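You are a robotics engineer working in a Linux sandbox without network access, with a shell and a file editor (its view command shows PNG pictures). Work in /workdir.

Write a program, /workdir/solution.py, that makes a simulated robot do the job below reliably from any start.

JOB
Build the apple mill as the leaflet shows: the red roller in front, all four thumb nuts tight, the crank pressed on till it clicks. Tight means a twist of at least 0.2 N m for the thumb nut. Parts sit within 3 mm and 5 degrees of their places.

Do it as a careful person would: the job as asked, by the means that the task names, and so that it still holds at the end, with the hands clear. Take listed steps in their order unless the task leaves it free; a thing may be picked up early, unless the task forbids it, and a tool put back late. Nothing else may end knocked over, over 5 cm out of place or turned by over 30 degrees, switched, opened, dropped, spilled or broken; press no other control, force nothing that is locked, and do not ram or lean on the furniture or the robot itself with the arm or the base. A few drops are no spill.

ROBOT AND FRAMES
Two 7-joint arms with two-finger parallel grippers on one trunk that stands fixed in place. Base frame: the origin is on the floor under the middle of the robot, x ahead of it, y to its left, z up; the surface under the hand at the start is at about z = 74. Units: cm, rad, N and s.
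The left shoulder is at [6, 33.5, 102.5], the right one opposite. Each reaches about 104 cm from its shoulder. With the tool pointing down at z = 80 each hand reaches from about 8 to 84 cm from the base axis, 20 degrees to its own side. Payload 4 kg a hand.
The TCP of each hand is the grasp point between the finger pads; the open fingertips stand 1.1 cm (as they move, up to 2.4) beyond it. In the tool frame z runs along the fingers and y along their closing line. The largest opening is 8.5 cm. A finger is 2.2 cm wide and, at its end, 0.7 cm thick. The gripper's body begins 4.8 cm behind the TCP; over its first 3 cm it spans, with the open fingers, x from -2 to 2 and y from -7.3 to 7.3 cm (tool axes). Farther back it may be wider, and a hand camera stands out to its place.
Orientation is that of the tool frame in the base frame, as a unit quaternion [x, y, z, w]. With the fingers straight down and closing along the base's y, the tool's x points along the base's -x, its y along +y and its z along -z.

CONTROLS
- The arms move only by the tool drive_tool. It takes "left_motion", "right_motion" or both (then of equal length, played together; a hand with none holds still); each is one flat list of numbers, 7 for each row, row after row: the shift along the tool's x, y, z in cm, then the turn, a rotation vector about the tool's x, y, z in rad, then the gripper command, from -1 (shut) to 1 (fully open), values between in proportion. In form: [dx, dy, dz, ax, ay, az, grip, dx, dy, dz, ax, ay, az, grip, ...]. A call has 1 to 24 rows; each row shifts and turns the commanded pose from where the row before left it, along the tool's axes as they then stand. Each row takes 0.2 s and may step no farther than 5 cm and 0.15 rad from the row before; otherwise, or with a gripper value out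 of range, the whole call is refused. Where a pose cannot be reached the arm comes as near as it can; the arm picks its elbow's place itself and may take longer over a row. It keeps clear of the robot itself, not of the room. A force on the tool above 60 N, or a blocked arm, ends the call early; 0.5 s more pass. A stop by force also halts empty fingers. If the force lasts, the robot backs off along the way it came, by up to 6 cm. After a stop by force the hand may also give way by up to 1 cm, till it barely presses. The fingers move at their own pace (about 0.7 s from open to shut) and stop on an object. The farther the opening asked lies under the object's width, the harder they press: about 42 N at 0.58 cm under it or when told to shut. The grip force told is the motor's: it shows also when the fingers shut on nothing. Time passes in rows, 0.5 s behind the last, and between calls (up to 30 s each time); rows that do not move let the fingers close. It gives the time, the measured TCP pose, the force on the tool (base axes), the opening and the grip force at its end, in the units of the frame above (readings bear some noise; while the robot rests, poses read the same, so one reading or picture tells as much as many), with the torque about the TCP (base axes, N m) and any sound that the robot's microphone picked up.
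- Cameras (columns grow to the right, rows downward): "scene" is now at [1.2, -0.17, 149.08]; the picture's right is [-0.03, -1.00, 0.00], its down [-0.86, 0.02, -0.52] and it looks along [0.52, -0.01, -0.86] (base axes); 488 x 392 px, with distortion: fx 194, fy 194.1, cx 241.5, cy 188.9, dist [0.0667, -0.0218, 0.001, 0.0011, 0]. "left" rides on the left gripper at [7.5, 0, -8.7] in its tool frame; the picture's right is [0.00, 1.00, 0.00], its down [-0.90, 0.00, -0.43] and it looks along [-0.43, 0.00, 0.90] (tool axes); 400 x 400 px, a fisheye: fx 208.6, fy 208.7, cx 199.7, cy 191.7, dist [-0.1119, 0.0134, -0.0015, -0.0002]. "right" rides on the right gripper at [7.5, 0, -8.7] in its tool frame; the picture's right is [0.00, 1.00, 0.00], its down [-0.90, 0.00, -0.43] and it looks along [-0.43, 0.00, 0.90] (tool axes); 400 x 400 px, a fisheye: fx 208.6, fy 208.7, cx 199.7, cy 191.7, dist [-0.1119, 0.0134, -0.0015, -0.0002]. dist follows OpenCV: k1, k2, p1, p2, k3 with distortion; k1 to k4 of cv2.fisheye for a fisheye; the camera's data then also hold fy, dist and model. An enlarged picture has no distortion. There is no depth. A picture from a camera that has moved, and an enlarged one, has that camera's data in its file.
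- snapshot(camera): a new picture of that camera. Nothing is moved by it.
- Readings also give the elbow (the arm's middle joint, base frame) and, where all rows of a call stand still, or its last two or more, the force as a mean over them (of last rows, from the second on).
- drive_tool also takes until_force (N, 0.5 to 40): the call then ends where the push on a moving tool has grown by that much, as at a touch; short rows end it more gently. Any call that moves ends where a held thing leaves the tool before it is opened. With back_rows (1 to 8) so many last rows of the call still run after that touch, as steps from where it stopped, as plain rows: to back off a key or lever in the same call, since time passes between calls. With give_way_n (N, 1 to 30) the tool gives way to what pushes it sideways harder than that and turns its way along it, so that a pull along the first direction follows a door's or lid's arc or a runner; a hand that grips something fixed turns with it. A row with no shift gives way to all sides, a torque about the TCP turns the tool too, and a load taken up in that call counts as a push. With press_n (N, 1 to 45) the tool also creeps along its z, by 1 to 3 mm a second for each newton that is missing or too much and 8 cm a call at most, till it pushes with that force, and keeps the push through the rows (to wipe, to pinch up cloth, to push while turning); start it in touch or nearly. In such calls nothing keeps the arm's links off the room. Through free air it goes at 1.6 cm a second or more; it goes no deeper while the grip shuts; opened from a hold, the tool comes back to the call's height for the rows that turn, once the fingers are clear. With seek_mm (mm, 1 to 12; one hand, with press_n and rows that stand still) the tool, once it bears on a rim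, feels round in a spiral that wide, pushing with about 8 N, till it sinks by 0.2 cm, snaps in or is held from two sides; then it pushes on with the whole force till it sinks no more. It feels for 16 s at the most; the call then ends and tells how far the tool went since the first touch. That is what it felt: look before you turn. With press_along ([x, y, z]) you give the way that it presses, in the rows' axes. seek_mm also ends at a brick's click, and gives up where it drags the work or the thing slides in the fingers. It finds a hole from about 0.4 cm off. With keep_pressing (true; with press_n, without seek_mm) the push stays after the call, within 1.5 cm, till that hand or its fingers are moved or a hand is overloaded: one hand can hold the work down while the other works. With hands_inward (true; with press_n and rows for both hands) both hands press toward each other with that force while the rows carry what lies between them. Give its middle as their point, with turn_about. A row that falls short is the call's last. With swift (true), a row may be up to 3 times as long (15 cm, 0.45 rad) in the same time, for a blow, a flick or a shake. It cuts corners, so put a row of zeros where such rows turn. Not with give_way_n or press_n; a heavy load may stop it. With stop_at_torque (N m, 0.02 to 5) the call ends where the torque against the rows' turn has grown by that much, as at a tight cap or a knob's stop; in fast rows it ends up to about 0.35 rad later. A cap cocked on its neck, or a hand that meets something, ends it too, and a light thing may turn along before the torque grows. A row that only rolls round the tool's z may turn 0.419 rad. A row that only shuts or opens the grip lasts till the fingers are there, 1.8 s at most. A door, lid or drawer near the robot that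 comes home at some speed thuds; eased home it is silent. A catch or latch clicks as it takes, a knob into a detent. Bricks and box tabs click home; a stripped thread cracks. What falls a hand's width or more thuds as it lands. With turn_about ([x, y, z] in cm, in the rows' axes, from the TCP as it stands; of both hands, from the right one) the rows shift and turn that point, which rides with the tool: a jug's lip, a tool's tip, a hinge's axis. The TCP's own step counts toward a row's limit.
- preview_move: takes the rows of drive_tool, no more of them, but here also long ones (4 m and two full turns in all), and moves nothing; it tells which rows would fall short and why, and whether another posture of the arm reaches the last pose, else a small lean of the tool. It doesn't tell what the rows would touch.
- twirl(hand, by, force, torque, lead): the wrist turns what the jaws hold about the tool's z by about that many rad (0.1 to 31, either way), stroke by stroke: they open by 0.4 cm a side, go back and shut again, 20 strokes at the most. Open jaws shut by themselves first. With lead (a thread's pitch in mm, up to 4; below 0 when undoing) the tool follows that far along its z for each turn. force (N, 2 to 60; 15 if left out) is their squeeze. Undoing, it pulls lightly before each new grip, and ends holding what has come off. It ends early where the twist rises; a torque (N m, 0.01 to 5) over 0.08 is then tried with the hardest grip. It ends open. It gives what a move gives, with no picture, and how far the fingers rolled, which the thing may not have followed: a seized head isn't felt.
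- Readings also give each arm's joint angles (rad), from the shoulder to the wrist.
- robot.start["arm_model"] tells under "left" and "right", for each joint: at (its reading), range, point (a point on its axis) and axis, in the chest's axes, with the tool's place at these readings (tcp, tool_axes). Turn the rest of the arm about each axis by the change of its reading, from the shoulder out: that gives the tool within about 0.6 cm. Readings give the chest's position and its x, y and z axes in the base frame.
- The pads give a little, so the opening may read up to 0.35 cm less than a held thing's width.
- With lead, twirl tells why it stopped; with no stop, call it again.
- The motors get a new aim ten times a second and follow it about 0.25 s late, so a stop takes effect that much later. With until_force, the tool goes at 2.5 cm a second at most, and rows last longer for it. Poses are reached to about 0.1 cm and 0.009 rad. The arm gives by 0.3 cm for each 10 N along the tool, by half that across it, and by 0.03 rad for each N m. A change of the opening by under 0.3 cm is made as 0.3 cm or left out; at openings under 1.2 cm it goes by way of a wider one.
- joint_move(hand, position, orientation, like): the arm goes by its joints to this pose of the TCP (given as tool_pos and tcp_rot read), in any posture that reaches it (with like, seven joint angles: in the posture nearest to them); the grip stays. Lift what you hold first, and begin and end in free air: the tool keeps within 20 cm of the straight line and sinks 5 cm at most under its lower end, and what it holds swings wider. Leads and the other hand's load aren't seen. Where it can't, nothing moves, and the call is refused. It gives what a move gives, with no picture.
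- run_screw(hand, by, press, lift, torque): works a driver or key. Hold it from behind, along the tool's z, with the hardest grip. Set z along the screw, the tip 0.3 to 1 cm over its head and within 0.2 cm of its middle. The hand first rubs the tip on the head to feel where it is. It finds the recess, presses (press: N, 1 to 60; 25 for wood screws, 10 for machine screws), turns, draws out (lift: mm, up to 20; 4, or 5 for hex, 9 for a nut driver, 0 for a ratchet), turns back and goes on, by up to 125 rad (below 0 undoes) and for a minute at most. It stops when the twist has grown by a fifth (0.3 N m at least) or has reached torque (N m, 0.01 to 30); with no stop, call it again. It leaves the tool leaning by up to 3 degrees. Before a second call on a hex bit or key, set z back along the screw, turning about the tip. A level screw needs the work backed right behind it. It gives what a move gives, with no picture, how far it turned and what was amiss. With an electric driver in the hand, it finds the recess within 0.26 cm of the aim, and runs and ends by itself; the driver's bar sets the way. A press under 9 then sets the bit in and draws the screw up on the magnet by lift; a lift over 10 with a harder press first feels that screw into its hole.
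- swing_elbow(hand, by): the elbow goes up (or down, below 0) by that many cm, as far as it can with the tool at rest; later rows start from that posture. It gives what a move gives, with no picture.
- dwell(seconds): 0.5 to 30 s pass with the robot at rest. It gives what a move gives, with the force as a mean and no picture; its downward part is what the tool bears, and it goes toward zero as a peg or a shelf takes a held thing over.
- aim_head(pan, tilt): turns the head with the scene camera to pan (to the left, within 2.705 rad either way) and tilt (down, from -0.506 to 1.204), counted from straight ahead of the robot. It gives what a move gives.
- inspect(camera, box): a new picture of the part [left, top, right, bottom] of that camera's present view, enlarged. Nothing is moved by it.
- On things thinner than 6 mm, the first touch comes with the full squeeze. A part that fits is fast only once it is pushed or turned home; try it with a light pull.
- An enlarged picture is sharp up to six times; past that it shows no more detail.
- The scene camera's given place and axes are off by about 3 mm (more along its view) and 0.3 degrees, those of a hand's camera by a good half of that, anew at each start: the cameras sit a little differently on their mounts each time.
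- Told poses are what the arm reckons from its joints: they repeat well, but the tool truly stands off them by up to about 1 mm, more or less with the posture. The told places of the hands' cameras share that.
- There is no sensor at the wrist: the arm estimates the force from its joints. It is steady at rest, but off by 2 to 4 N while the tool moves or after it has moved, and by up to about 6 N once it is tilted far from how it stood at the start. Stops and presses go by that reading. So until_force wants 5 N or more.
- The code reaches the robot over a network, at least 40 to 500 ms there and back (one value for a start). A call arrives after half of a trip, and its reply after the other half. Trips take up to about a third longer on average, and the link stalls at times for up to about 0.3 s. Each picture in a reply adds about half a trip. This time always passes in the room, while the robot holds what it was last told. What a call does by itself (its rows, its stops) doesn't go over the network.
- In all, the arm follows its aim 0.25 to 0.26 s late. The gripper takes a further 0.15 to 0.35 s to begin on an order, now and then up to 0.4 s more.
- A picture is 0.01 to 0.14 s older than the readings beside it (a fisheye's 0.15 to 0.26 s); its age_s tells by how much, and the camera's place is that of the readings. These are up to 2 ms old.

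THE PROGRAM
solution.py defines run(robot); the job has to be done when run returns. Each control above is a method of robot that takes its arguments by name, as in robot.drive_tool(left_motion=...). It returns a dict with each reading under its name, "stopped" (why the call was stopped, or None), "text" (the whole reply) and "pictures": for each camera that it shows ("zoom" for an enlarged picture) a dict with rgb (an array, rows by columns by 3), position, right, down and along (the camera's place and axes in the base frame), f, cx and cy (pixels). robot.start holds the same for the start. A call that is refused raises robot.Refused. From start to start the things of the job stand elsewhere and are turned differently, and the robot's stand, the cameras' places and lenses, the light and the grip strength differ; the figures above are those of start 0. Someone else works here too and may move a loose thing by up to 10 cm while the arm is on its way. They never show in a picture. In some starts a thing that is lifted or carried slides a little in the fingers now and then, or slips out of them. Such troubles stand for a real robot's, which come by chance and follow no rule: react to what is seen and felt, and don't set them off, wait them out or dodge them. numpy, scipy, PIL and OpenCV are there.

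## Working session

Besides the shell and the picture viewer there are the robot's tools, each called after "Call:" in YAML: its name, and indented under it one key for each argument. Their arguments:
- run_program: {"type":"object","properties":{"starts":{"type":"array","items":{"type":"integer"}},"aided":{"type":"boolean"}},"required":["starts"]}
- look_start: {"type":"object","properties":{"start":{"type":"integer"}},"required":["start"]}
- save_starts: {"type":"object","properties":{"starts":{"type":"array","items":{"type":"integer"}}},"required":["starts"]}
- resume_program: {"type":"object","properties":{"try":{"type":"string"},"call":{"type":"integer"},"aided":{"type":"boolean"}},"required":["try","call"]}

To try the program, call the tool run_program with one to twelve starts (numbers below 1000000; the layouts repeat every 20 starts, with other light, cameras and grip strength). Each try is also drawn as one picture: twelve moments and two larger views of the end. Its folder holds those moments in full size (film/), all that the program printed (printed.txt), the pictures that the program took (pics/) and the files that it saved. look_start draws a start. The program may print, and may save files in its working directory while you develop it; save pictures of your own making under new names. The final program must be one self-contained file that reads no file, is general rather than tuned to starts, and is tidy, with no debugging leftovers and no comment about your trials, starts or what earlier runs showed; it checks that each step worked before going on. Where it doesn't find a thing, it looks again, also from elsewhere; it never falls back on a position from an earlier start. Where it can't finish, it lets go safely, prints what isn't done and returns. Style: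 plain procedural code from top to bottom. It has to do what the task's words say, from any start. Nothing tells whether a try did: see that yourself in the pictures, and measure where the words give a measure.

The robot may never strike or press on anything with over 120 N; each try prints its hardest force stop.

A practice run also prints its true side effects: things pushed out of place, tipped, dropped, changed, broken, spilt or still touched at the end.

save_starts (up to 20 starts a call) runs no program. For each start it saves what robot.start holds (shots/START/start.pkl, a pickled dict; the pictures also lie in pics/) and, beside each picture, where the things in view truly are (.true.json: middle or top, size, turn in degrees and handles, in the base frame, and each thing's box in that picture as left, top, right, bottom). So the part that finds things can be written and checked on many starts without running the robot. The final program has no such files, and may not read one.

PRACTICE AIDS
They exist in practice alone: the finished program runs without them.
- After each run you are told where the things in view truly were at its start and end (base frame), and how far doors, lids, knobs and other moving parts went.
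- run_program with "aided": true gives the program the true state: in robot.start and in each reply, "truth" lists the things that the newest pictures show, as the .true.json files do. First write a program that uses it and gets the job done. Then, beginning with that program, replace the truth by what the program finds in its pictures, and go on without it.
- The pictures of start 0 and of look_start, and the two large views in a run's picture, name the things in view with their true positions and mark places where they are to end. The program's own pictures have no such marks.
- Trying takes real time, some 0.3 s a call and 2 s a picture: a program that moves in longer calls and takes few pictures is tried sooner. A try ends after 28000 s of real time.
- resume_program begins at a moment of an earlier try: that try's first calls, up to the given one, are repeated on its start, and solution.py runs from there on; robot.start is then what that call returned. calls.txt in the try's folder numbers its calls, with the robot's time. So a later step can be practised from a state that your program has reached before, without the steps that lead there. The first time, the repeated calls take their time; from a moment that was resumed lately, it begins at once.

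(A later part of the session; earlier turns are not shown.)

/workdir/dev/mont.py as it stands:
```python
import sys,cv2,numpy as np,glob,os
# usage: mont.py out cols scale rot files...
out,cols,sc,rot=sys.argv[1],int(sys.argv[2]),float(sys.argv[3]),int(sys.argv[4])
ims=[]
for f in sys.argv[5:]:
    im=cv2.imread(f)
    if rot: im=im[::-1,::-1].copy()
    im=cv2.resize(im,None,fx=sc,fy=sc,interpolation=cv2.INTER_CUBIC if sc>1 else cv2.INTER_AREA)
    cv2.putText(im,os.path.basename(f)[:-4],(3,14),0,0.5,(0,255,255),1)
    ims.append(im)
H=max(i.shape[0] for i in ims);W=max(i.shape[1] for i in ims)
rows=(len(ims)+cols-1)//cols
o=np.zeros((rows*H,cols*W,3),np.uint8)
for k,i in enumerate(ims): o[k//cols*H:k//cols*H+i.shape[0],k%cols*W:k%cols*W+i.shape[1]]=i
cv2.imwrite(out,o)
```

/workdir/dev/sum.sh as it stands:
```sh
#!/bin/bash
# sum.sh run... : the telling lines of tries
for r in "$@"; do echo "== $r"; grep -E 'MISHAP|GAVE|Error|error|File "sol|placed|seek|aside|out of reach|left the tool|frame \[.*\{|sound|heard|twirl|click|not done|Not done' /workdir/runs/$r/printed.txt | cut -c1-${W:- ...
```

Call:
run_program:
  starts: [1,7]

```text
start 1: the program crashed; ended at 56 s after 29 calls; force stops 0; side effects: none; picture: runs/015_start1/film.png
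truly, at the start (base frame, cm): pulp pan middle [41.1, 37.7, 76.5], turned -156.0 degrees; bearing block middle [47.2, 4.4, 75.3], turned 123.0 degrees; bearing block middle [26.1, -4.1, 75.3], turned -102.0 degrees; bearing block middle [32.6, -15.7, 75.3], turned 112.0 degrees; bearing block middle [27.6, 17.9, 75.3], turned 65.0 degrees; drive roller middle [39.1, 14.2, 77.1], turned -180.0 degrees; idle roller middle [46.9, 15.5, 77.1], turned 0.0 degrees; clamp bar middle [60.7, -13.5, 75.0], turned -158.0 degrees; clamp bar middle [45.6, -24.7, 75.0], turned -87.0 degrees; apple hopper middle [56.4, -41.2, 78.8], turned -2.0 degrees; thumb nut middle [40.7, -30.4, 74.8], turned -79.0 degrees; thumb nut middle [26.4, -27.3, 74.8], turned -60.0 degrees; thumb nut middle [31.1, -20.8, 74.8], turned -56.0 degrees; thumb nut middle [33.2, -30.8, 74.8], turned 119.0 degrees; mill crank middle [40.0, -43.8, 75.1], turned -53.0 degrees; mill leaflet middle [65.3, 17.9, 87.3], turned -91.0 degrees
truly, at the end (base frame, cm): pulp pan middle [41.1, 37.7, 76.5], turned -156.0 degrees; bearing block middle [47.2, 4.4, 75.3], turned 123.0 degrees; bearing block middle [26.1, -4.1, 75.3], turned -102.0 degrees; bearing block middle [32.6, -15.7, 75.3], turned 112.0 degrees; bearing block middle [27.6, 17.9, 75.3], turned 65.0 degrees; drive roller middle [39.1, 14.2, 77.1], turned -180.0 degrees; idle roller middle [46.9, 15.5, 77.1], turned 0.0 degrees; clamp bar middle [60.7, -13.5, 75.0], turned -158.0 degrees; clamp bar middle [45.6, -24.7, 75.0], turned -87.0 degrees; apple hopper middle [56.4, -41.2, 78.8], turned -2.0 degrees; thumb nut middle [40.7, -30.4, 74.8], turned -79.0 degrees; thumb nut middle [26.4, -27.3, 74.8], turned -60.0 degrees; thumb nut middle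 [31.1, -20.8, 74.8], turned -56.0 degrees; thumb nut middle [33.2, -30.8, 74.8], turned 119.0 degrees; mill crank middle [40.0, -43.8, 75.1], turned -53.0 degrees; mill leaflet middle [65.3, 17.9, 87.3], turned -91.0 degrees
[13|11] found hopper 0.69 [ 56.31 -41.31  73.38   0.     0.01  87.62]
[13|11] found pan 0.9 [ 42.12  35.5   73.4   -0.    -0.   -66.16]
[13|11] found crank 0.74 [ 40.21 -39.35  74.68   1.36   2.68 -53.82]
[13|11] found bar 0.73 [ 60.7  -13.68  73.39  -0.     0.   111.38]
[13|11] found bar 0.71 [ 45.53 -24.83  73.39   0.    -0.     2.86]
[13|11] found block 0.79 [ 26.1   -4.16  73.39   0.     0.   -12.01]
[13|11] found block 0.64 [47.12  4.25 73.39 -0.    0.   32.42]
[13|11] found block 0.61 [ 32.51 -15.71  73.39   0.    -0.    21.85]
[13|11] found block 0.59 [ 27.62  17.88  73.4    0.     0.   -26.42]
[13|11] found nut 0.79 [ 40.56 -30.51  73.39   0.     0.     0.01]
[13|11] found nut 0.77 [ 33.08 -30.88  73.39   0.     0.     0.01]
[13|11] found nut 0.76 [ 31.07 -20.89  73.39   0.     0.     0.01]
[13|11] found nut 0.7 [ 26.31 -27.32  73.39   0.     0.     0.01]
[21|46]     swing_elbow | right hand out of reach, approached as far as the arm can: row 1
Traceback (most recent call last):
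  File "solution.py", line 1478, in run
    else: begin(robot); prepare(); checkpoint('ready')
                        ~~~~~~~^^
  File "solution.py", line 1382, in prepare
    calibrate(hand)
    ~~~~~~~~~^^^^^^
  File "solution.py", line 948, in calibrate
    raise Mishap("the " + hand + " hand's camera did not show the frame")
<run_path>.Mishap: the right hand's camera did not show the frame

start 7: the program ran to its end; ended at 417 s after 245 calls; force stops 0; side effects: none; picture: runs/015_start7/film.png
truly, at the start (base frame, cm): pulp pan middle [53.6, 37.0, 76.5], turned 146.0 degrees; bearing block middle [58.9, 14.1, 75.3], turned -162.0 degrees; bearing block middle [28.6, 7.8, 75.3], turned 127.0 degrees; bearing block middle [35.9, -1.4, 75.3], turned -107.0 degrees; bearing block middle [36.4, -11.8, 75.3], turned -155.0 degrees; drive roller middle [44.1, 14.2, 77.1], turned -180.0 degrees; idle roller middle [51.9, 15.5, 77.1], turned 0.0 degrees; clamp bar middle [59.8, -15.3, 75.0], turned -15.0 degrees; clamp bar middle [62.0, -28.0, 75.0], turned -104.0 degrees; apple hopper middle [56.2, -45.4, 78.8], turned -115.0 degrees; thumb nut middle [28.7, -20.9, 74.8], turned -106.0 degrees; thumb nut middle [39.7, -35.3, 74.8], turned -60.0 degrees; thumb nut middle [44.1, -22.5, 74.8], turned 34.0 degrees; thumb nut middle [33.1, -29.8, 74.8], turned -75.0 degrees; mill crank middle [27.7, -34.6, 77.0], turned -92.0 degrees; mill leaflet middle [75.1, 17.8, 87.3], turned -94.0 degrees
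truly, at the end (base frame, cm): pulp pan middle [46.8, -7.1, 77.3], turned -90.0 degrees; bearing block middle [51.6, -0.6, 85.0], turned -90.0 degrees; bearing block middle [51.6, -13.4, 85.0], turned 90.0 degrees; bearing block middle [46.4, -0.6, 85.0], turned -90.0 degrees; bearing block middle [46.4, -13.4, 85.0], turned -90.0 degrees; drive roller middle [46.4, -5.6, 85.6], turned 0.0 degrees; idle roller middle [51.7, -7.0, 85.6], turned 0.0 degrees; clamp bar middle [59.8, -15.3, 75.0], turned -15.0 degrees; clamp bar middle [49.0, -0.5, 87.4], turned -90.0 degrees; apple hopper middle [56.2, -45.4, 78.8], turned -115.0 degrees; thumb nut middle [28.7, -20.9, 74.8], turned -106.0 degrees; thumb nut middle [39.7, -35.3, 74.8], turned -60.0 degrees; thumb nut middle [44.1, -22.5, 74.8], turned 34.0 degrees; thumb nut middle [33.1, -29.8, 74.8], turned -75.0 degrees; mill crank middle [27.7, -34.6, 77.0], turned -92.0 degrees; mill leaflet middle [75.1, 17.8, 87.3], turned -94.0 degrees
 4.5 [-0.04  0.01  0.09  0.08 -0.09  0.04]
[185|328] held 0.65 237 [-0.11  0.01 -0.01 -0.01  0.5  -0.08] frame 0.72 332 [0.07 0.09 0.01] -0.04
[185|328] off [-0.1   0.01  0.   -0.43  0.05  0.2 ]
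[188|333]     drive_tool | stopped in row 12 (left hand): TOUCH
[188|333] down [ 0.06  0.04  0.01 -0.19 -0.13  0.36] [-2.6 -0.8 -1.5]
[192|337] placed red roller 0.73 268 [0.22 0.01 0.2  0.35 0.   0.13]
[192|337] CHECKPOINT red roller
[192|337] plan bar right  [   0.      0.      3.35  127.28 -127.28   -0.  ] 3.2 -3.3
[194|345]     swing_elbow | left hand out of reach, approached as far as the arm can: row 1
[197|353]     swing_elbow | right hand out of reach, approached as far as the arm can: row 1
[200|355] look bar [0.85 0.85] [-0.08 -0.02  0.25 -0.   -0.   -0.01]
[203|361] gripped 0.8 0.8 [-0.02  0.04 -0.08  0.11  0.23  0.06]
[207|367] held 0.54 347 [-0.   -0.02 -0.01  0.43 -0.67  0.42] frame 0.65 333 [ 0.02 -0.03  0.01] -0.01
[207|367] off [ 0.05  0.    0.1   0.35 -0.69 -0.43]
[212|371] held 0.59 347 [-0.01 -0.01 -0.02  0.5  -0.08  0.27] frame 0.63 318 [ 0.02 -0.    0.01] -0.01
[212|371] off [ 0.03  0.01  0.04 -0.66  0.14  0.21]
[214|376]     drive_tool | stopped in row 16 (right hand): TOUCH
[214|376] down [ 0.01 -0.   -0.01  0.07  0.06 -0.2 ] [-0.2 -0.3  2.2]
[218|380] placed bar 0.9 374 [-0.05 -0.08  0.23  0.36 -0.06 -0.08]
[218|380] CHECKPOINT bar
[218|380] MISHAP there is no way to grip the bar
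[221|386] found bar 0.89 [ 59.76 -15.22  73.78   0.     0.    74.78]
[221|386] MISHAP there is no way to grip the bar
[224|390] found bar 0.92 [ 59.73 -15.3   73.78   0.     0.    74.82]
[224|390] MISHAP there is no way to grip the bar
[227|393] found bar 0.89 [ 59.75 -15.24  73.78   0.     0.    74.75]
[227|393] MISHAP there is no way to grip the bar
[230|397] found bar 0.96 [ 59.72 -15.3   73.78   0.     0.    74.77]
[230|397] MISHAP there is no way to grip the bar
[233|401] found bar 0.91 [ 59.74 -15.26  73.78   0.     0.    74.78]
[233|401] MISHAP there is no way to grip the bar
[236|405] found bar 0.9 [ 59.68 -15.38  73.78   0.     0.    74.76]
[236|405] MISHAP there is no way to grip the bar
[239|409] found bar 0.9 [ 59.74 -15.23  73.78   0.     0.    74.77]
[239|409] MISHAP there is no way to grip the bar
[242|413] found bar 0.9 [ 59.72 -15.37  73.78   0.     0.    74.8 ]
[242|413] MISHAP there is no way to grip the bar
[245|417] found bar 0.89 [ 59.75 -15.22  73.78   0.     0.    74.78]
[245|417] MISHAP there is no way to grip the bar
[245|417] GAVE UP bar
```

```bash
cd /workdir; dev/sum.sh 015_start1 015_start7
```

```text
== 015_start1
[21|46]     swing_elbow | right hand out of reach, approached as far as the arm can: row 1
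  File "solution.py", line 1478, in run
  File "solution.py", line 1382, in prepare
  File "solution.py", line 948, in calibrate
== 015_start7
[21|47]     swing_elbow | right hand out of reach, approached as far as the arm can: row 1
[46|85] frame [48.96 -7.04 73.78 -0.01  0.08 -0.03] [48.93 -7.03 74.03  0.01  0.04 -0.07] {}
[71|131] placed pan 0.71 319 [ 0.04 -0.06  0.04  0.68 -0.21  0.38]
[88|162] placed block 0.94 212 [ 0.05  0.03  0.02  0.44 -0.28  0.05]
[114|205] placed block 0.92 215 [ 0.01  0.07 -0.02 -0.19  0.13 -0.45]
[115|214]     drive_tool | right hand out of reach, approached as far as the arm can: row 24 (row 24: the arm would meet the robot's body; short by 0.
[116|217]     swing_elbow | right hand out of reach, approached as far as the arm can: row 1
[132|239] placed block 0.91 226 [ 0.02  0.06  0.   -0.03 -0.13 -0.17]
[151|269] placed block 0.85 219 [ 0.01 -0.06  0.02  0.2   0.12 -0.26]
[174|306] placed white roller 0.79 262 [ 0.01 -0.11  0.05 -0.16  0.   -0.14]
[192|337] placed red roller 0.73 268 [0.22 0.01 0.2  0.35 0.   0.13]
[194|345]     swing_elbow | left hand out of reach, approached as far as the arm can: row 1
[197|353]     swing_elbow | right hand out of reach, approached as far as the arm can: row 1
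[218|380] placed bar 0.9 374 [-0.05 -0.08  0.23  0.36 -0.06 -0.08]
[218|380] MISHAP there is no way to grip the bar
[221|386] MISHAP there is no way to grip the bar
[224|390] MISHAP there is no way to grip the bar
[227|393] MISHAP there is no way to grip the bar
[230|397] MISHAP there is no way to grip the bar
[233|401] MISHAP there is no way to grip the bar
[236|405] MISHAP there is no way to grip the bar
[239|409] MISHAP there is no way to grip the bar
[242|413] MISHAP there is no way to grip the bar
[245|417] MISHAP there is no way to grip the bar
[245|417] GAVE UP bar
```

```bash
cd /workdir; ls runs/015_start1/pics/*zoom.png | tail -6 | tr '\n' ' '; python3 dev/mont.py pics/b.png 5 0.8 1 $(ls runs/015_start1/pics/*zoom.png | tail -5); python3 dev/mont.py pics/c.png 3 0.88 0 runs/015_start7/*lookred*.jpg runs/015_start7/*placedred*.jpg runs/015_start7/212*.jpg; python3 -c "
import cv2,numpy as np
a=cv2.imread('/workdir/pics/b.png');b=cv2.imread('/workdir/pics/c.png');W=max(a.shape[1],b.shape[1])
cv2.imwrite('/workdir/pics/a.png',np.vstack([np.pad(i,((0,0),(0,W-i.shape[1]),(0,0))) for i in (a,b)]))"; cat runs/015_start1/calls.txt | sed -n 12,30p | tr '\n' ';'
```

```text
runs/015_start1/pics/014_zoom.png runs/015_start1/pics/018_zoom.png runs/015_start1/pics/021_zoom.png runs/015_start1/pics/026_zoom.png runs/015_start1/pics/030_zoom.png runs/015_start1/pics/033_zoom.png 12 13.3 s inspect;13 13.5 s inspect;14 34.6 s drive_tool;15 35.3 s drive_tool;16 35.4 s inspect;17 38.6 s drive_tool;18 39.3 s drive_tool;19 39.4 s inspect;20 43.2 s drive_tool;21 46.2 s swing_elbow;22 47.0 s drive_tool;23 47.3 s inspect;24 51.0 s drive_tool;25 51.8 s drive_tool;26 51.9 s inspect;27 55.0 s drive_tool;28 55.8 s drive_tool;29 55.9 s inspect;
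```

View /workdir/pics/a.png

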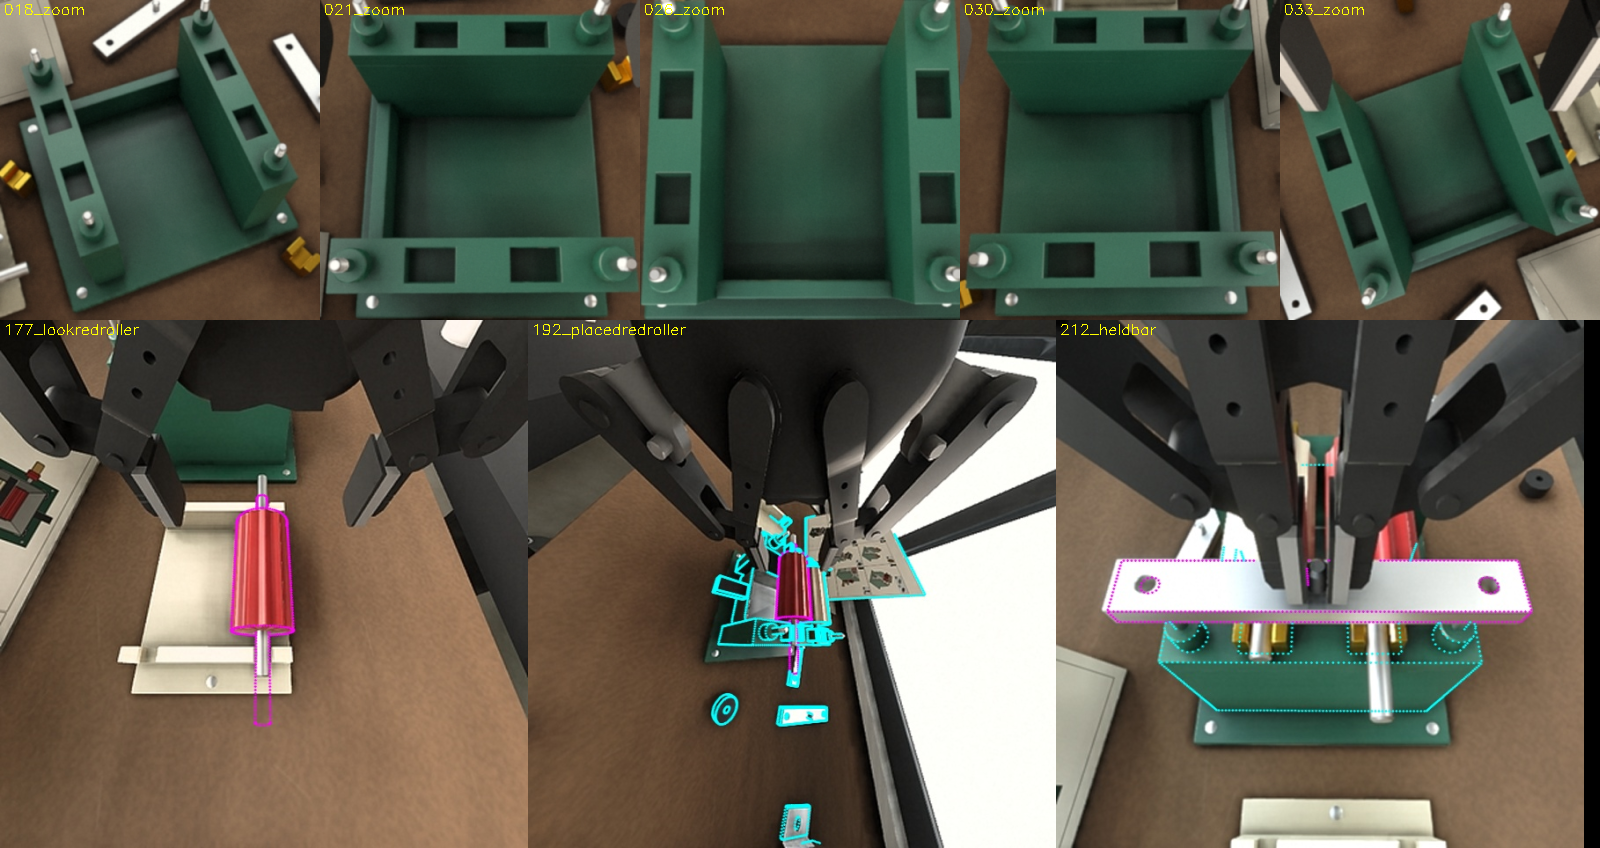

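```bash
cd /workdir && wc -l src/* dev/* 2>/dev/null; cat src/00_head* src/10_geometry* src/20_shapes* src/25_parts*
```

```text
   12 src/00_head.py
   73 src/10_geometry.py
  126 src/20_shapes.py
  163 src/25_parts.py
   87 src/30_fit.py
  122 src/40_find.py
  233 src/50_move.py
  223 src/60_look.py
  199 src/70_grip.py
   95 src/80_place.py
   80 src/90_job.py
   13 dev/build.sh
   18 dev/fit1.py
   65 dev/fit2.py
   19 dev/geo.py
   40 dev/hooks.py
   61 dev/lib0.py
   15 dev/mont.py
   22 dev/off.py
   30 dev/r1.py
    6 dev/r2.py
   20 dev/run_survey.py
    3 dev/sum.sh
   11 dev/t1.py
   21 dev/t2.py
   36 dev/t3.py
   23 dev/t4.py
    5 dev/t5.py
   30 dev/t6.py
   61 dev/v.py
 1912 total
"""Builds the apple mill: pan, bearing blocks, rollers, clamp bars, thumb nuts, hopper, crank.

Parts are found by matching their shapes to the pictures. Each is picked up, compared with its
place in one hand-camera picture, put in by feel and checked. Lengths are in cm."""
from functools import lru_cache

import cv2
import numpy as np
from numpy.linalg import inv, norm
from scipy.optimize import least_squares
from scipy.spatial import ConvexHull
from scipy.spatial.transform import Rotation
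# ---------------------------------------------------------------- poses and cameras

def pose(p=(0, 0, 0), yaw=0.0, pitch=0.0, roll=0.0):
    """A 4 x 4 pose from a place and turns in degrees about z, then y, then x."""
    T = np.eye(4)
    T[:3, :3] = Rotation.from_euler("ZYX", [yaw, pitch, roll], degrees=True).as_matrix()
    T[:3, 3] = p
    return T


def small_move(v):
    """The pose of a shift v[:3] and a rotation vector v[3:]."""
    T = np.eye(4)
    T[:3, :3] = Rotation.from_rotvec(v[3:]).as_matrix()
    T[:3, 3] = v[:3]
    return T


def as_move(T):
    return np.r_[T[:3, 3], Rotation.from_matrix(T[:3, :3]).as_rotvec()]


def carry(T, points):
    return np.asarray(points, float) @ T[:3, :3].T + T[:3, 3]


def shifted(T, by):
    return pose(by) @ T


def unit(v):
    v = np.asarray(v, float)
    return v / np.maximum(norm(v, axis=-1, keepdims=True), 1e-9)


def yaw_of(T):
    return np.degrees(np.arctan2(T[1, 0], T[0, 0]))


def view_of(picture):
    """A picture with its lens, its camera's pose and a smoothed copy for finding edges."""
    u, _, vt = np.linalg.svd(np.column_stack([picture[k] for k in ("right", "down", "along")]))
    T = pose(picture["position"])
    T[:3, :3] = u @ vt
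    image = cv2.GaussianBlur(picture["rgb"].astype(np.float32), (0, 0), 0.8)
    return dict(picture, T=T, image=image)


def project(view, points):
    x, y, z = carry(inv(view["T"]), np.atleast_2d(points)).T
    if view.get("model") == "fisheye":
        r = np.hypot(x, y) + 1e-9
        angle = np.minimum(np.arctan2(r, z), 1.5)
        bent = angle * np.polyval(np.r_[view["dist"][::-1], 1], angle ** 2) / r
        a, b = x * bent, y * bent
    else:
        a, b = x / np.maximum(z, 0.05), y / np.maximum(z, 0.05)
        if "dist" in view:
            r2 = np.minimum(a * a + b * b, 3.0)
            bent = 1 + view["dist"][0] * r2 + view["dist"][1] * r2 ** 2
            a, b = a * bent, b * bent
    return np.column_stack([view["cx"] + view["f"] * a, view["cy"] + view.get("fy", view["f"]) * b])


def in_picture(view, pixels, margin=2):
    rows, columns = view["rgb"].shape[:2]
    return np.all((pixels >= margin) & (pixels <= [columns - 1 - margin, rows - 1 - margin]), axis=-1)


def colours_at(image, pixels):
    flat = pixels.reshape(-1, pixels.shape[-2], 2).astype(np.float32)
    got = cv2.remap(image, flat[..., 0], flat[..., 1], cv2.INTER_LINEAR, borderMode=cv2.BORDER_REPLICATE)
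    return got.reshape(pixels.shape[:-1] + image.shape[2:])
# ---------------------------------------------------------------- shapes

def new_shape(spacing):
    """Edge points with their directions, round rods, convex solids, and points on the solids' edges."""
    return dict(spacing=spacing, edges=np.zeros((0, 6)), rods=np.zeros((0, 7)), solids=[], skin=np.zeros((0, 3)))


def spread(a, b, spacing):
    n = int(norm(np.subtract(b, a)) / spacing + 0.6137) or 1
    return np.asarray(a) + np.outer((np.arange(n) + 0.5) / n, np.subtract(b, a))


def add_line(shape, a, b):
    points = spread(a, b, shape["spacing"])
    along = np.tile(unit(np.subtract(b, a)), (len(points), 1))
    shape["edges"] = np.vstack([shape["edges"], np.hstack([points, along])])


def add_loop(shape, corners):
    for a, b in zip(corners, np.roll(corners, -1, axis=0)):
        add_line(shape, a, b)


def rectangle(x0, x1, y0, y1, z):
    return np.array([[x0, y0, z], [x1, y0, z], [x1, y1, z], [x0, y1, z]], float)


def circle(middle, axis, radius, n):
    u = unit(np.cross(axis, [0.48, 0.6, 0.64]))
    angles = np.arange(n) * 2 * np.pi / n
    return middle + radius * (np.outer(np.cos(angles), u) + np.outer(np.sin(angles), np.cross(unit(axis), u)))


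def add_ring(shape, middle, axis, radius):
    points = circle(middle, axis, radius, max(12, int(6.2832 * radius / shape["spacing"])))
    along = unit(np.cross(axis, points - middle))
    shape["edges"] = np.vstack([shape["edges"], np.hstack([points, along])])


def add_solid(shape, corners):
    corners = np.asarray(corners, float)
    hull = ConvexHull(corners)
    planes = hull.equations[np.unique(hull.equations.round(4) + 0.0, axis=0, return_index=True)[1]]
    on_plane = np.abs(corners @ planes[:, :3].T + planes[:, 3]) < 1e-3
    pairs = np.argwhere(np.triu(on_plane.astype(int) @ on_plane.T.astype(int), 1) >= 2)
    shape["skin"] = np.vstack([shape["skin"], corners] + [spread(corners[i], corners[j], 0.5) for i, j in pairs])
    shape["solids"].append(dict(planes=planes, corners=corners, low=corners.min(axis=0), high=corners.max(axis=0)))


def add_prism(shape, foot, top, lines=True):
    add_solid(shape, np.vstack([foot, top]))
    if lines:
        add_loop(shape, foot)
        add_loop(shape, top)
        for a, b in zip(foot, top):
            add_line(shape, a, b)


def add_box(shape, x0, x1, y0, y1, z0, z1, lines=True):
    add_prism(shape, rectangle(x0, x1, y0, y1, z0), rectangle(x0, x1, y0, y1, z1), lines)


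def add_rod(shape, a, b, radius, rings=(True, True)):
    axis = unit(np.subtract(b, a))
    points = spread(a, b, shape["spacing"])
    shape["rods"] = np.vstack([shape["rods"], np.hstack([points, np.tile(np.r_[axis, radius], (len(points), 1))])])
    add_solid(shape, np.vstack([circle(end, axis, radius, 12) for end in (a, b)]))
    for end, wanted in zip((a, b), rings):
        if wanted:
            add_ring(shape, np.array(end, float), axis, radius)


def outline(shape, eye):
    """Edge points and directions of a shape as seen from eye, in the shape's own axes."""
    at, axis, radius = shape["rods"][:, :3], shape["rods"][:, 3:6], shape["rods"][:, 6:]
    across = np.cross(axis, eye - at)
    near = np.minimum(radius / (norm(across, axis=1, keepdims=True) + 1e-9), 1.0)
    at = at + radius * near * np.cross(unit(across), axis)
    side = radius * np.sqrt(1 - near ** 2) * unit(across)
    edges = np.vstack([shape["edges"], np.hstack([at + side, axis]), np.hstack([at - side, axis])])
    return edges[:, :3], edges[:, 3:]


def hidden(shape, T, eye, points):
    """Which points the shape at pose T hides from eye."""
    eye, points = carry(inv(T), eye), carry(inv(T), points)
    out = np.zeros(len(points), bool)
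    for solid in shape["solids"]:
        planes = solid["planes"]
        height = points @ planes[:, :3].T + planes[:, 3] + 0.012
        rate = (eye - points) @ planes[:, :3].T
        cross = -height / np.where(np.abs(rate) < 1e-9, 1e-9, rate)
        enter = np.where(rate < 0, cross, 0).max(axis=1)
        leave = np.where(rate >= 0, cross, 1).min(axis=1)
        out |= np.maximum(enter, 0) < np.minimum(leave, 1)
    return out


def nearest(shape, points, limit):
    """How far the nearest of these points, in the shape's own axes, stays from it; limit at the most."""
    least = limit
    for solid in shape["solids"]:
        margin = max(least, 0.0)
        close = points[np.all((points > solid["low"] - margin) & (points < solid["high"] + margin), axis=1)]
        if len(close):
            least = min(least, (close @ solid["planes"][:, :3].T + solid["planes"][:, 3]).max(axis=1).min())
    return least


def near_points(points, shape, limit):
    low, high = shape["corners"].min(axis=0) - max(limit, 0.0), shape["corners"].max(axis=0) + max(limit, 0.0)
    return points[np.all((points > low) & (points < high), axis=1)]


def gap_between(one, at, other, other_at, limit):
    """The clearance between two shapes, limit at the most."""
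    if norm(at[:3, 3] - other_at[:3, 3]) > one["radius"] + other["radius"] + limit:
        return limit
    relative = inv(other_at) @ at
    limit = nearest(other, near_points(carry(relative, one["skin"]), other, limit), limit)
    return nearest(one, near_points(carry(inv(relative), other["skin"]), one, limit), limit)


def finished(shape, **facts):
    corners = np.vstack([solid["corners"] for solid in shape["solids"]])
    return dict(shape, corners=corners, size=np.ptp(corners, axis=0), radius=norm(corners, axis=1).max(), **facts)
# ---------------------------------------------------------------- the parts, in their axes as they sit in the mill

UP = np.array([0.0, 0.0, 1.0])


def frame_shape():
    s = new_shape(0.25)
    add_box(s, -9, 9, -10, 10, 0, 0.8, lines=False)
    add_loop(s, rectangle(-8.95, 8.95, -9.95, 9.95, 0.75))
    add_box(s, 6.7, 7.7, -5.1, 5.1, 0.8, 3.8)
    for side in (-1, 1):
        add_box(s, -7.53, 7.53, side * 5.1, side * 7.7, 0.8, 11.0)
        for end in (-1, 1):
            add_loop(s, rectangle(end * 1.35, end * 3.85, side * 5.55, side * 7.25, 11.0))
            add_rod(s, (end * 6.2, side * 6.4, 11.0), (end * 6.2, side * 6.4, 12.25), 0.79)
            add_rod(s, (end * 6.2, side * 6.4, 12.25), (end * 6.2, side * 6.4, 14.1), 0.3, (False, False))
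    return finished(s, colour="green", level=6.0, period=360, rests=[pose()])


def rack_shape():
    s = new_shape(0.3)
    add_box(s, -6.15, 6.15, -8.9, 8.9, 0, 0.55)
    for side in (-1, 1):
        for x0, x1 in ((-6.0, -4.5), (-3.3, 3.3), (4.5, 6.0)):
            add_box(s, x0, x1, side * 5.9, side * 6.9, 0.55, 3.6)
    return finished(s)


def leaflet_shape():
    s = new_shape(0.5)
    face = np.array([[0, -21, 0.2], [0, 21, 0.2], [14.6, 21, 26.6], [14.6, -21, 26.6]])
    add_solid(s, np.vstack([face, face[2:] * [1.32, 1, 0]]))
    add_loop(s, face)
    return finished(s, colour="bright", level=0.0, period=360, rests=[pose()], patches=[face])


def rounded(half_x, half_y, radius, z):
    angles = np.radians([0, 45, 90, 90, 135, 180, 180, 225, 270, 270, 315, 360])
    signs = np.repeat([(1, 1), (-1, 1), (-1, -1), (1, -1)], 3, axis=0)
    flat = signs * [half_x - radius, half_y - radius] + radius * np.column_stack([np.cos(angles), np.sin(angles)])
    return np.column_stack([flat, np.full(12, z)])


def add_walls(shape, foot, rim, thickness):
    for i in range(len(rim)):
        outer = np.array([foot[i - 1], foot[i], rim[i - 1], rim[i]])
        add_solid(shape, np.vstack([outer, outer - thickness * np.sign(outer) * [1, 1, 0]]))


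def pan_shape():
    s = new_shape(0.25)
    rim = rounded(6.49, 4.78, 0.65, 4.94)
    corners = [0, 2, 3, 5, 6, 8, 9, 11]
    add_walls(s, rim[corners] * [1, 1, 0], rim[corners], 0.25)
    add_box(s, -6.2, 6.2, -4.5, 4.5, 0, 0.2, lines=False)
    add_loop(s, rim)
    add_loop(s, rounded(6.49, 4.78, 0.65, 0.3))
    s["spacing"] = 0.08
    add_box(s, -10.92, -6.5, -1.07, 1.07, 3.2, 4.58)
    return finished(s, colour="grey", level=4.9, period=360, rests=[pose()], patches=[rim, s["solids"][-1]["corners"]])


def block_shape():
    s = new_shape(0.1)
    half = [(1.19, 0), (1.19, 2.59), (0.69, 2.59), (0.545, 2.44), (0.545, 1.4)]
    face = np.array([(x, 0.785, z) for x, z in half + [(-x, z) for x, z in half[::-1]]])
    back = face * [1, -1, 1]
    add_loop(s, face)
    add_loop(s, back)
    for a, b in zip(face, back):
        add_line(s, a, b)
    add_box(s, -1.19, 1.19, -0.785, 0.785, 0, 1.4, lines=False)
    for horn in (slice(0, 5), slice(5, 10)):
        add_solid(s, np.vstack([face[horn], back[horn]]))
    rests = [pose(), pose((0, 1.3, 0.8), roll=90), pose((-1.3, 0, 1.2), pitch=90), pose((0, 0, 2.6), roll=180)]
    return finished(s, colour="brass", level=1.6, period=180, rests=rests)


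def roller_shape(colour, right_end):
    s = new_shape(0.2)
    add_rod(s, (0, -4.77, 0), (0, 4.77, 0), 2.3)
    add_rod(s, (0, 4.77, 0), (0, 7.75, 0), 0.49, (False, True))
    add_rod(s, (0, -4.77, 0), (0, right_end, 0), 0.49, (False, True))
    return finished(s, colour=colour, level=2.7, period=180 if colour == "bright" else 360,
                    rests=[pose((0, 0, 2.25))], patches=[s["solids"][0]["corners"]])


def bar_shape():
    s = new_shape(0.15)
    add_box(s, -7.5, 7.5, -1.1, 1.1, 0, 0.8)
    add_rod(s, (0, 0, 0.8), (0, 0, 1.95), 0.39, (False, False))
    for end in (-1, 1):
        add_ring(s, np.array([end * 6.2, 0, 0.8]), UP, 0.345)
    return finished(s, colour="bright", level=0.8, period=180, rests=[pose()])


def nut_shape():
    s = new_shape(0.1)
    add_rod(s, (0, 0, 0.45), (0, 0, 1.66), 1.33)
    add_rod(s, (0, 0, 0), (0, 0, 0.45), 0.8, (True, False))
    for z in (0, 1.66):
        add_ring(s, z * UP, UP, 0.33)
    rests = [pose(), pose((0, 1.05, 1.3), roll=90), pose((0, 0, 1.66), roll=180)]
    return finished(s, colour="dark", level=1.4, period=0, rests=rests)


def hopper_shape():
    s = new_shape(0.25)
    foot, rim = rectangle(-3.95, 3.95, -5.07, 5.07, 0.9), rectangle(-7.15, 7.15, -7.53, 7.53, 9.52)
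    add_walls(s, foot, rim, 0.12)
    add_loop(s, rim)
    add_loop(s, rim - 0.14 * np.sign(rim) * [1, 1, 0])
    add_loop(s, foot)
    for a, b in zip(foot, rim):
        add_line(s, a, b)
    add_box(s, -0.68, 0.68, -6.88, 6.88, 8.0, 9.4)
    for side in (-1, 1):
        add_box(s, -3, 3, side * 5.3, side * 7.7, 0, 0.35)
        add_ring(s, np.array([0, side * 6.4, 0.35]), UP, 0.5)
    return finished(s, colour="grey", level=9.5, period=180, rests=[pose()], patches=[rim])


def crank_shape():
    s = new_shape(0.12)
    add_rod(s, (0, 0, 0), (0, -2.2, 0), 1.295)
    add_box(s, 1.15, 7.97, -0.76, -0.02, -0.72, 0.72)
    patches = [solid["corners"] for solid in s["solids"]]
    add_rod(s, (6.9, -0.76, 0), (6.9, -5.72, 0), 0.95)
    add_ring(s, np.zeros(3), (0, 1, 0), 0.67)
    add_ring(s, np.array([0, -2.4, 0]), (0, 1, 0), 1.08)
    rests = [pose(roll=-90), pose((0, 0, 1.3), pitch=2.9), pose((0, 0, 1.3), pitch=2.9, roll=180)]
    return finished(s, colour="red", level=1.2, period=360, rests=rests, patches=patches)


SHAPES = {"frame": frame_shape(), "rack": rack_shape(), "leaflet": leaflet_shape(), "pan": pan_shape(),
          "block": block_shape(), "white roller": roller_shape("bright", -7.75),
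          "red roller": roller_shape("red", -10.45), "bar": bar_shape(), "nut": nut_shape(),
          "hopper": hopper_shape(), "crank": crank_shape()}


def fingertip(gap):
    """How far the fingertips stand beyond the TCP at this opening."""
    return 2.4 - 5.7 * (1 - np.sqrt(1 - ((gap / 2 - 0.6) / 5.7) ** 2))


@lru_cache(maxsize=None)
def gripper_shape(gap):
    """The hand with its camera and wrist, in the tool's axes."""
    s = new_shape(0.5)
    tip, half = fingertip(gap), gap / 2
    for side in (-1, 1):
        add_box(s, -1.1, 1.1, side * half, side * (half + 0.75), tip - 3.8, tip, lines=False)
        add_box(s, -0.9, 0.9, side * (half + 0.7), side * (half + 1.35), tip - 3.8, tip - 0.6, lines=False)
        link = [(half + 0.05, tip - 3.8), (half + 1.4, tip - 3.6), (half + 3.1, tip - 4.4),
                (6.2 + 0.13 * gap, tip - 9.0), (4.0, -10.0), (half * 0.45 + 0.05, -6.0)]
        add_solid(s, [(x * (1.45 if z > tip - 5 else 2.0), side * y, z) for y, z in link for x in (-1, 1)])
    add_solid(s, [(x, side * y, z) for x in (-2, 2) for side in (-1, 1) for y, z in ((2.4, -4.8), (4.2, -8), (3.8, -10.5))])
    add_solid(s, np.vstack([circle(z * UP, UP, r, 10) for z, r in ((-10.0, 4.0), (-16.0, 4.9), (-35.0, 4.9))]))
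    add_box(s, -5.5, -2.9, -1.8, 1.8, -12.1, -8.3, lines=False)
    sight = list(s["solids"])
    add_box(s, 3.5, 9.6, -1.3, 1.3, -12.5, -8.2, lines=False)
    add_box(s, 3.5, 7.7, -4.7, 4.7, -16.2, -13.6, lines=False)
    return finished(s, sight=dict(solids=sight))
```

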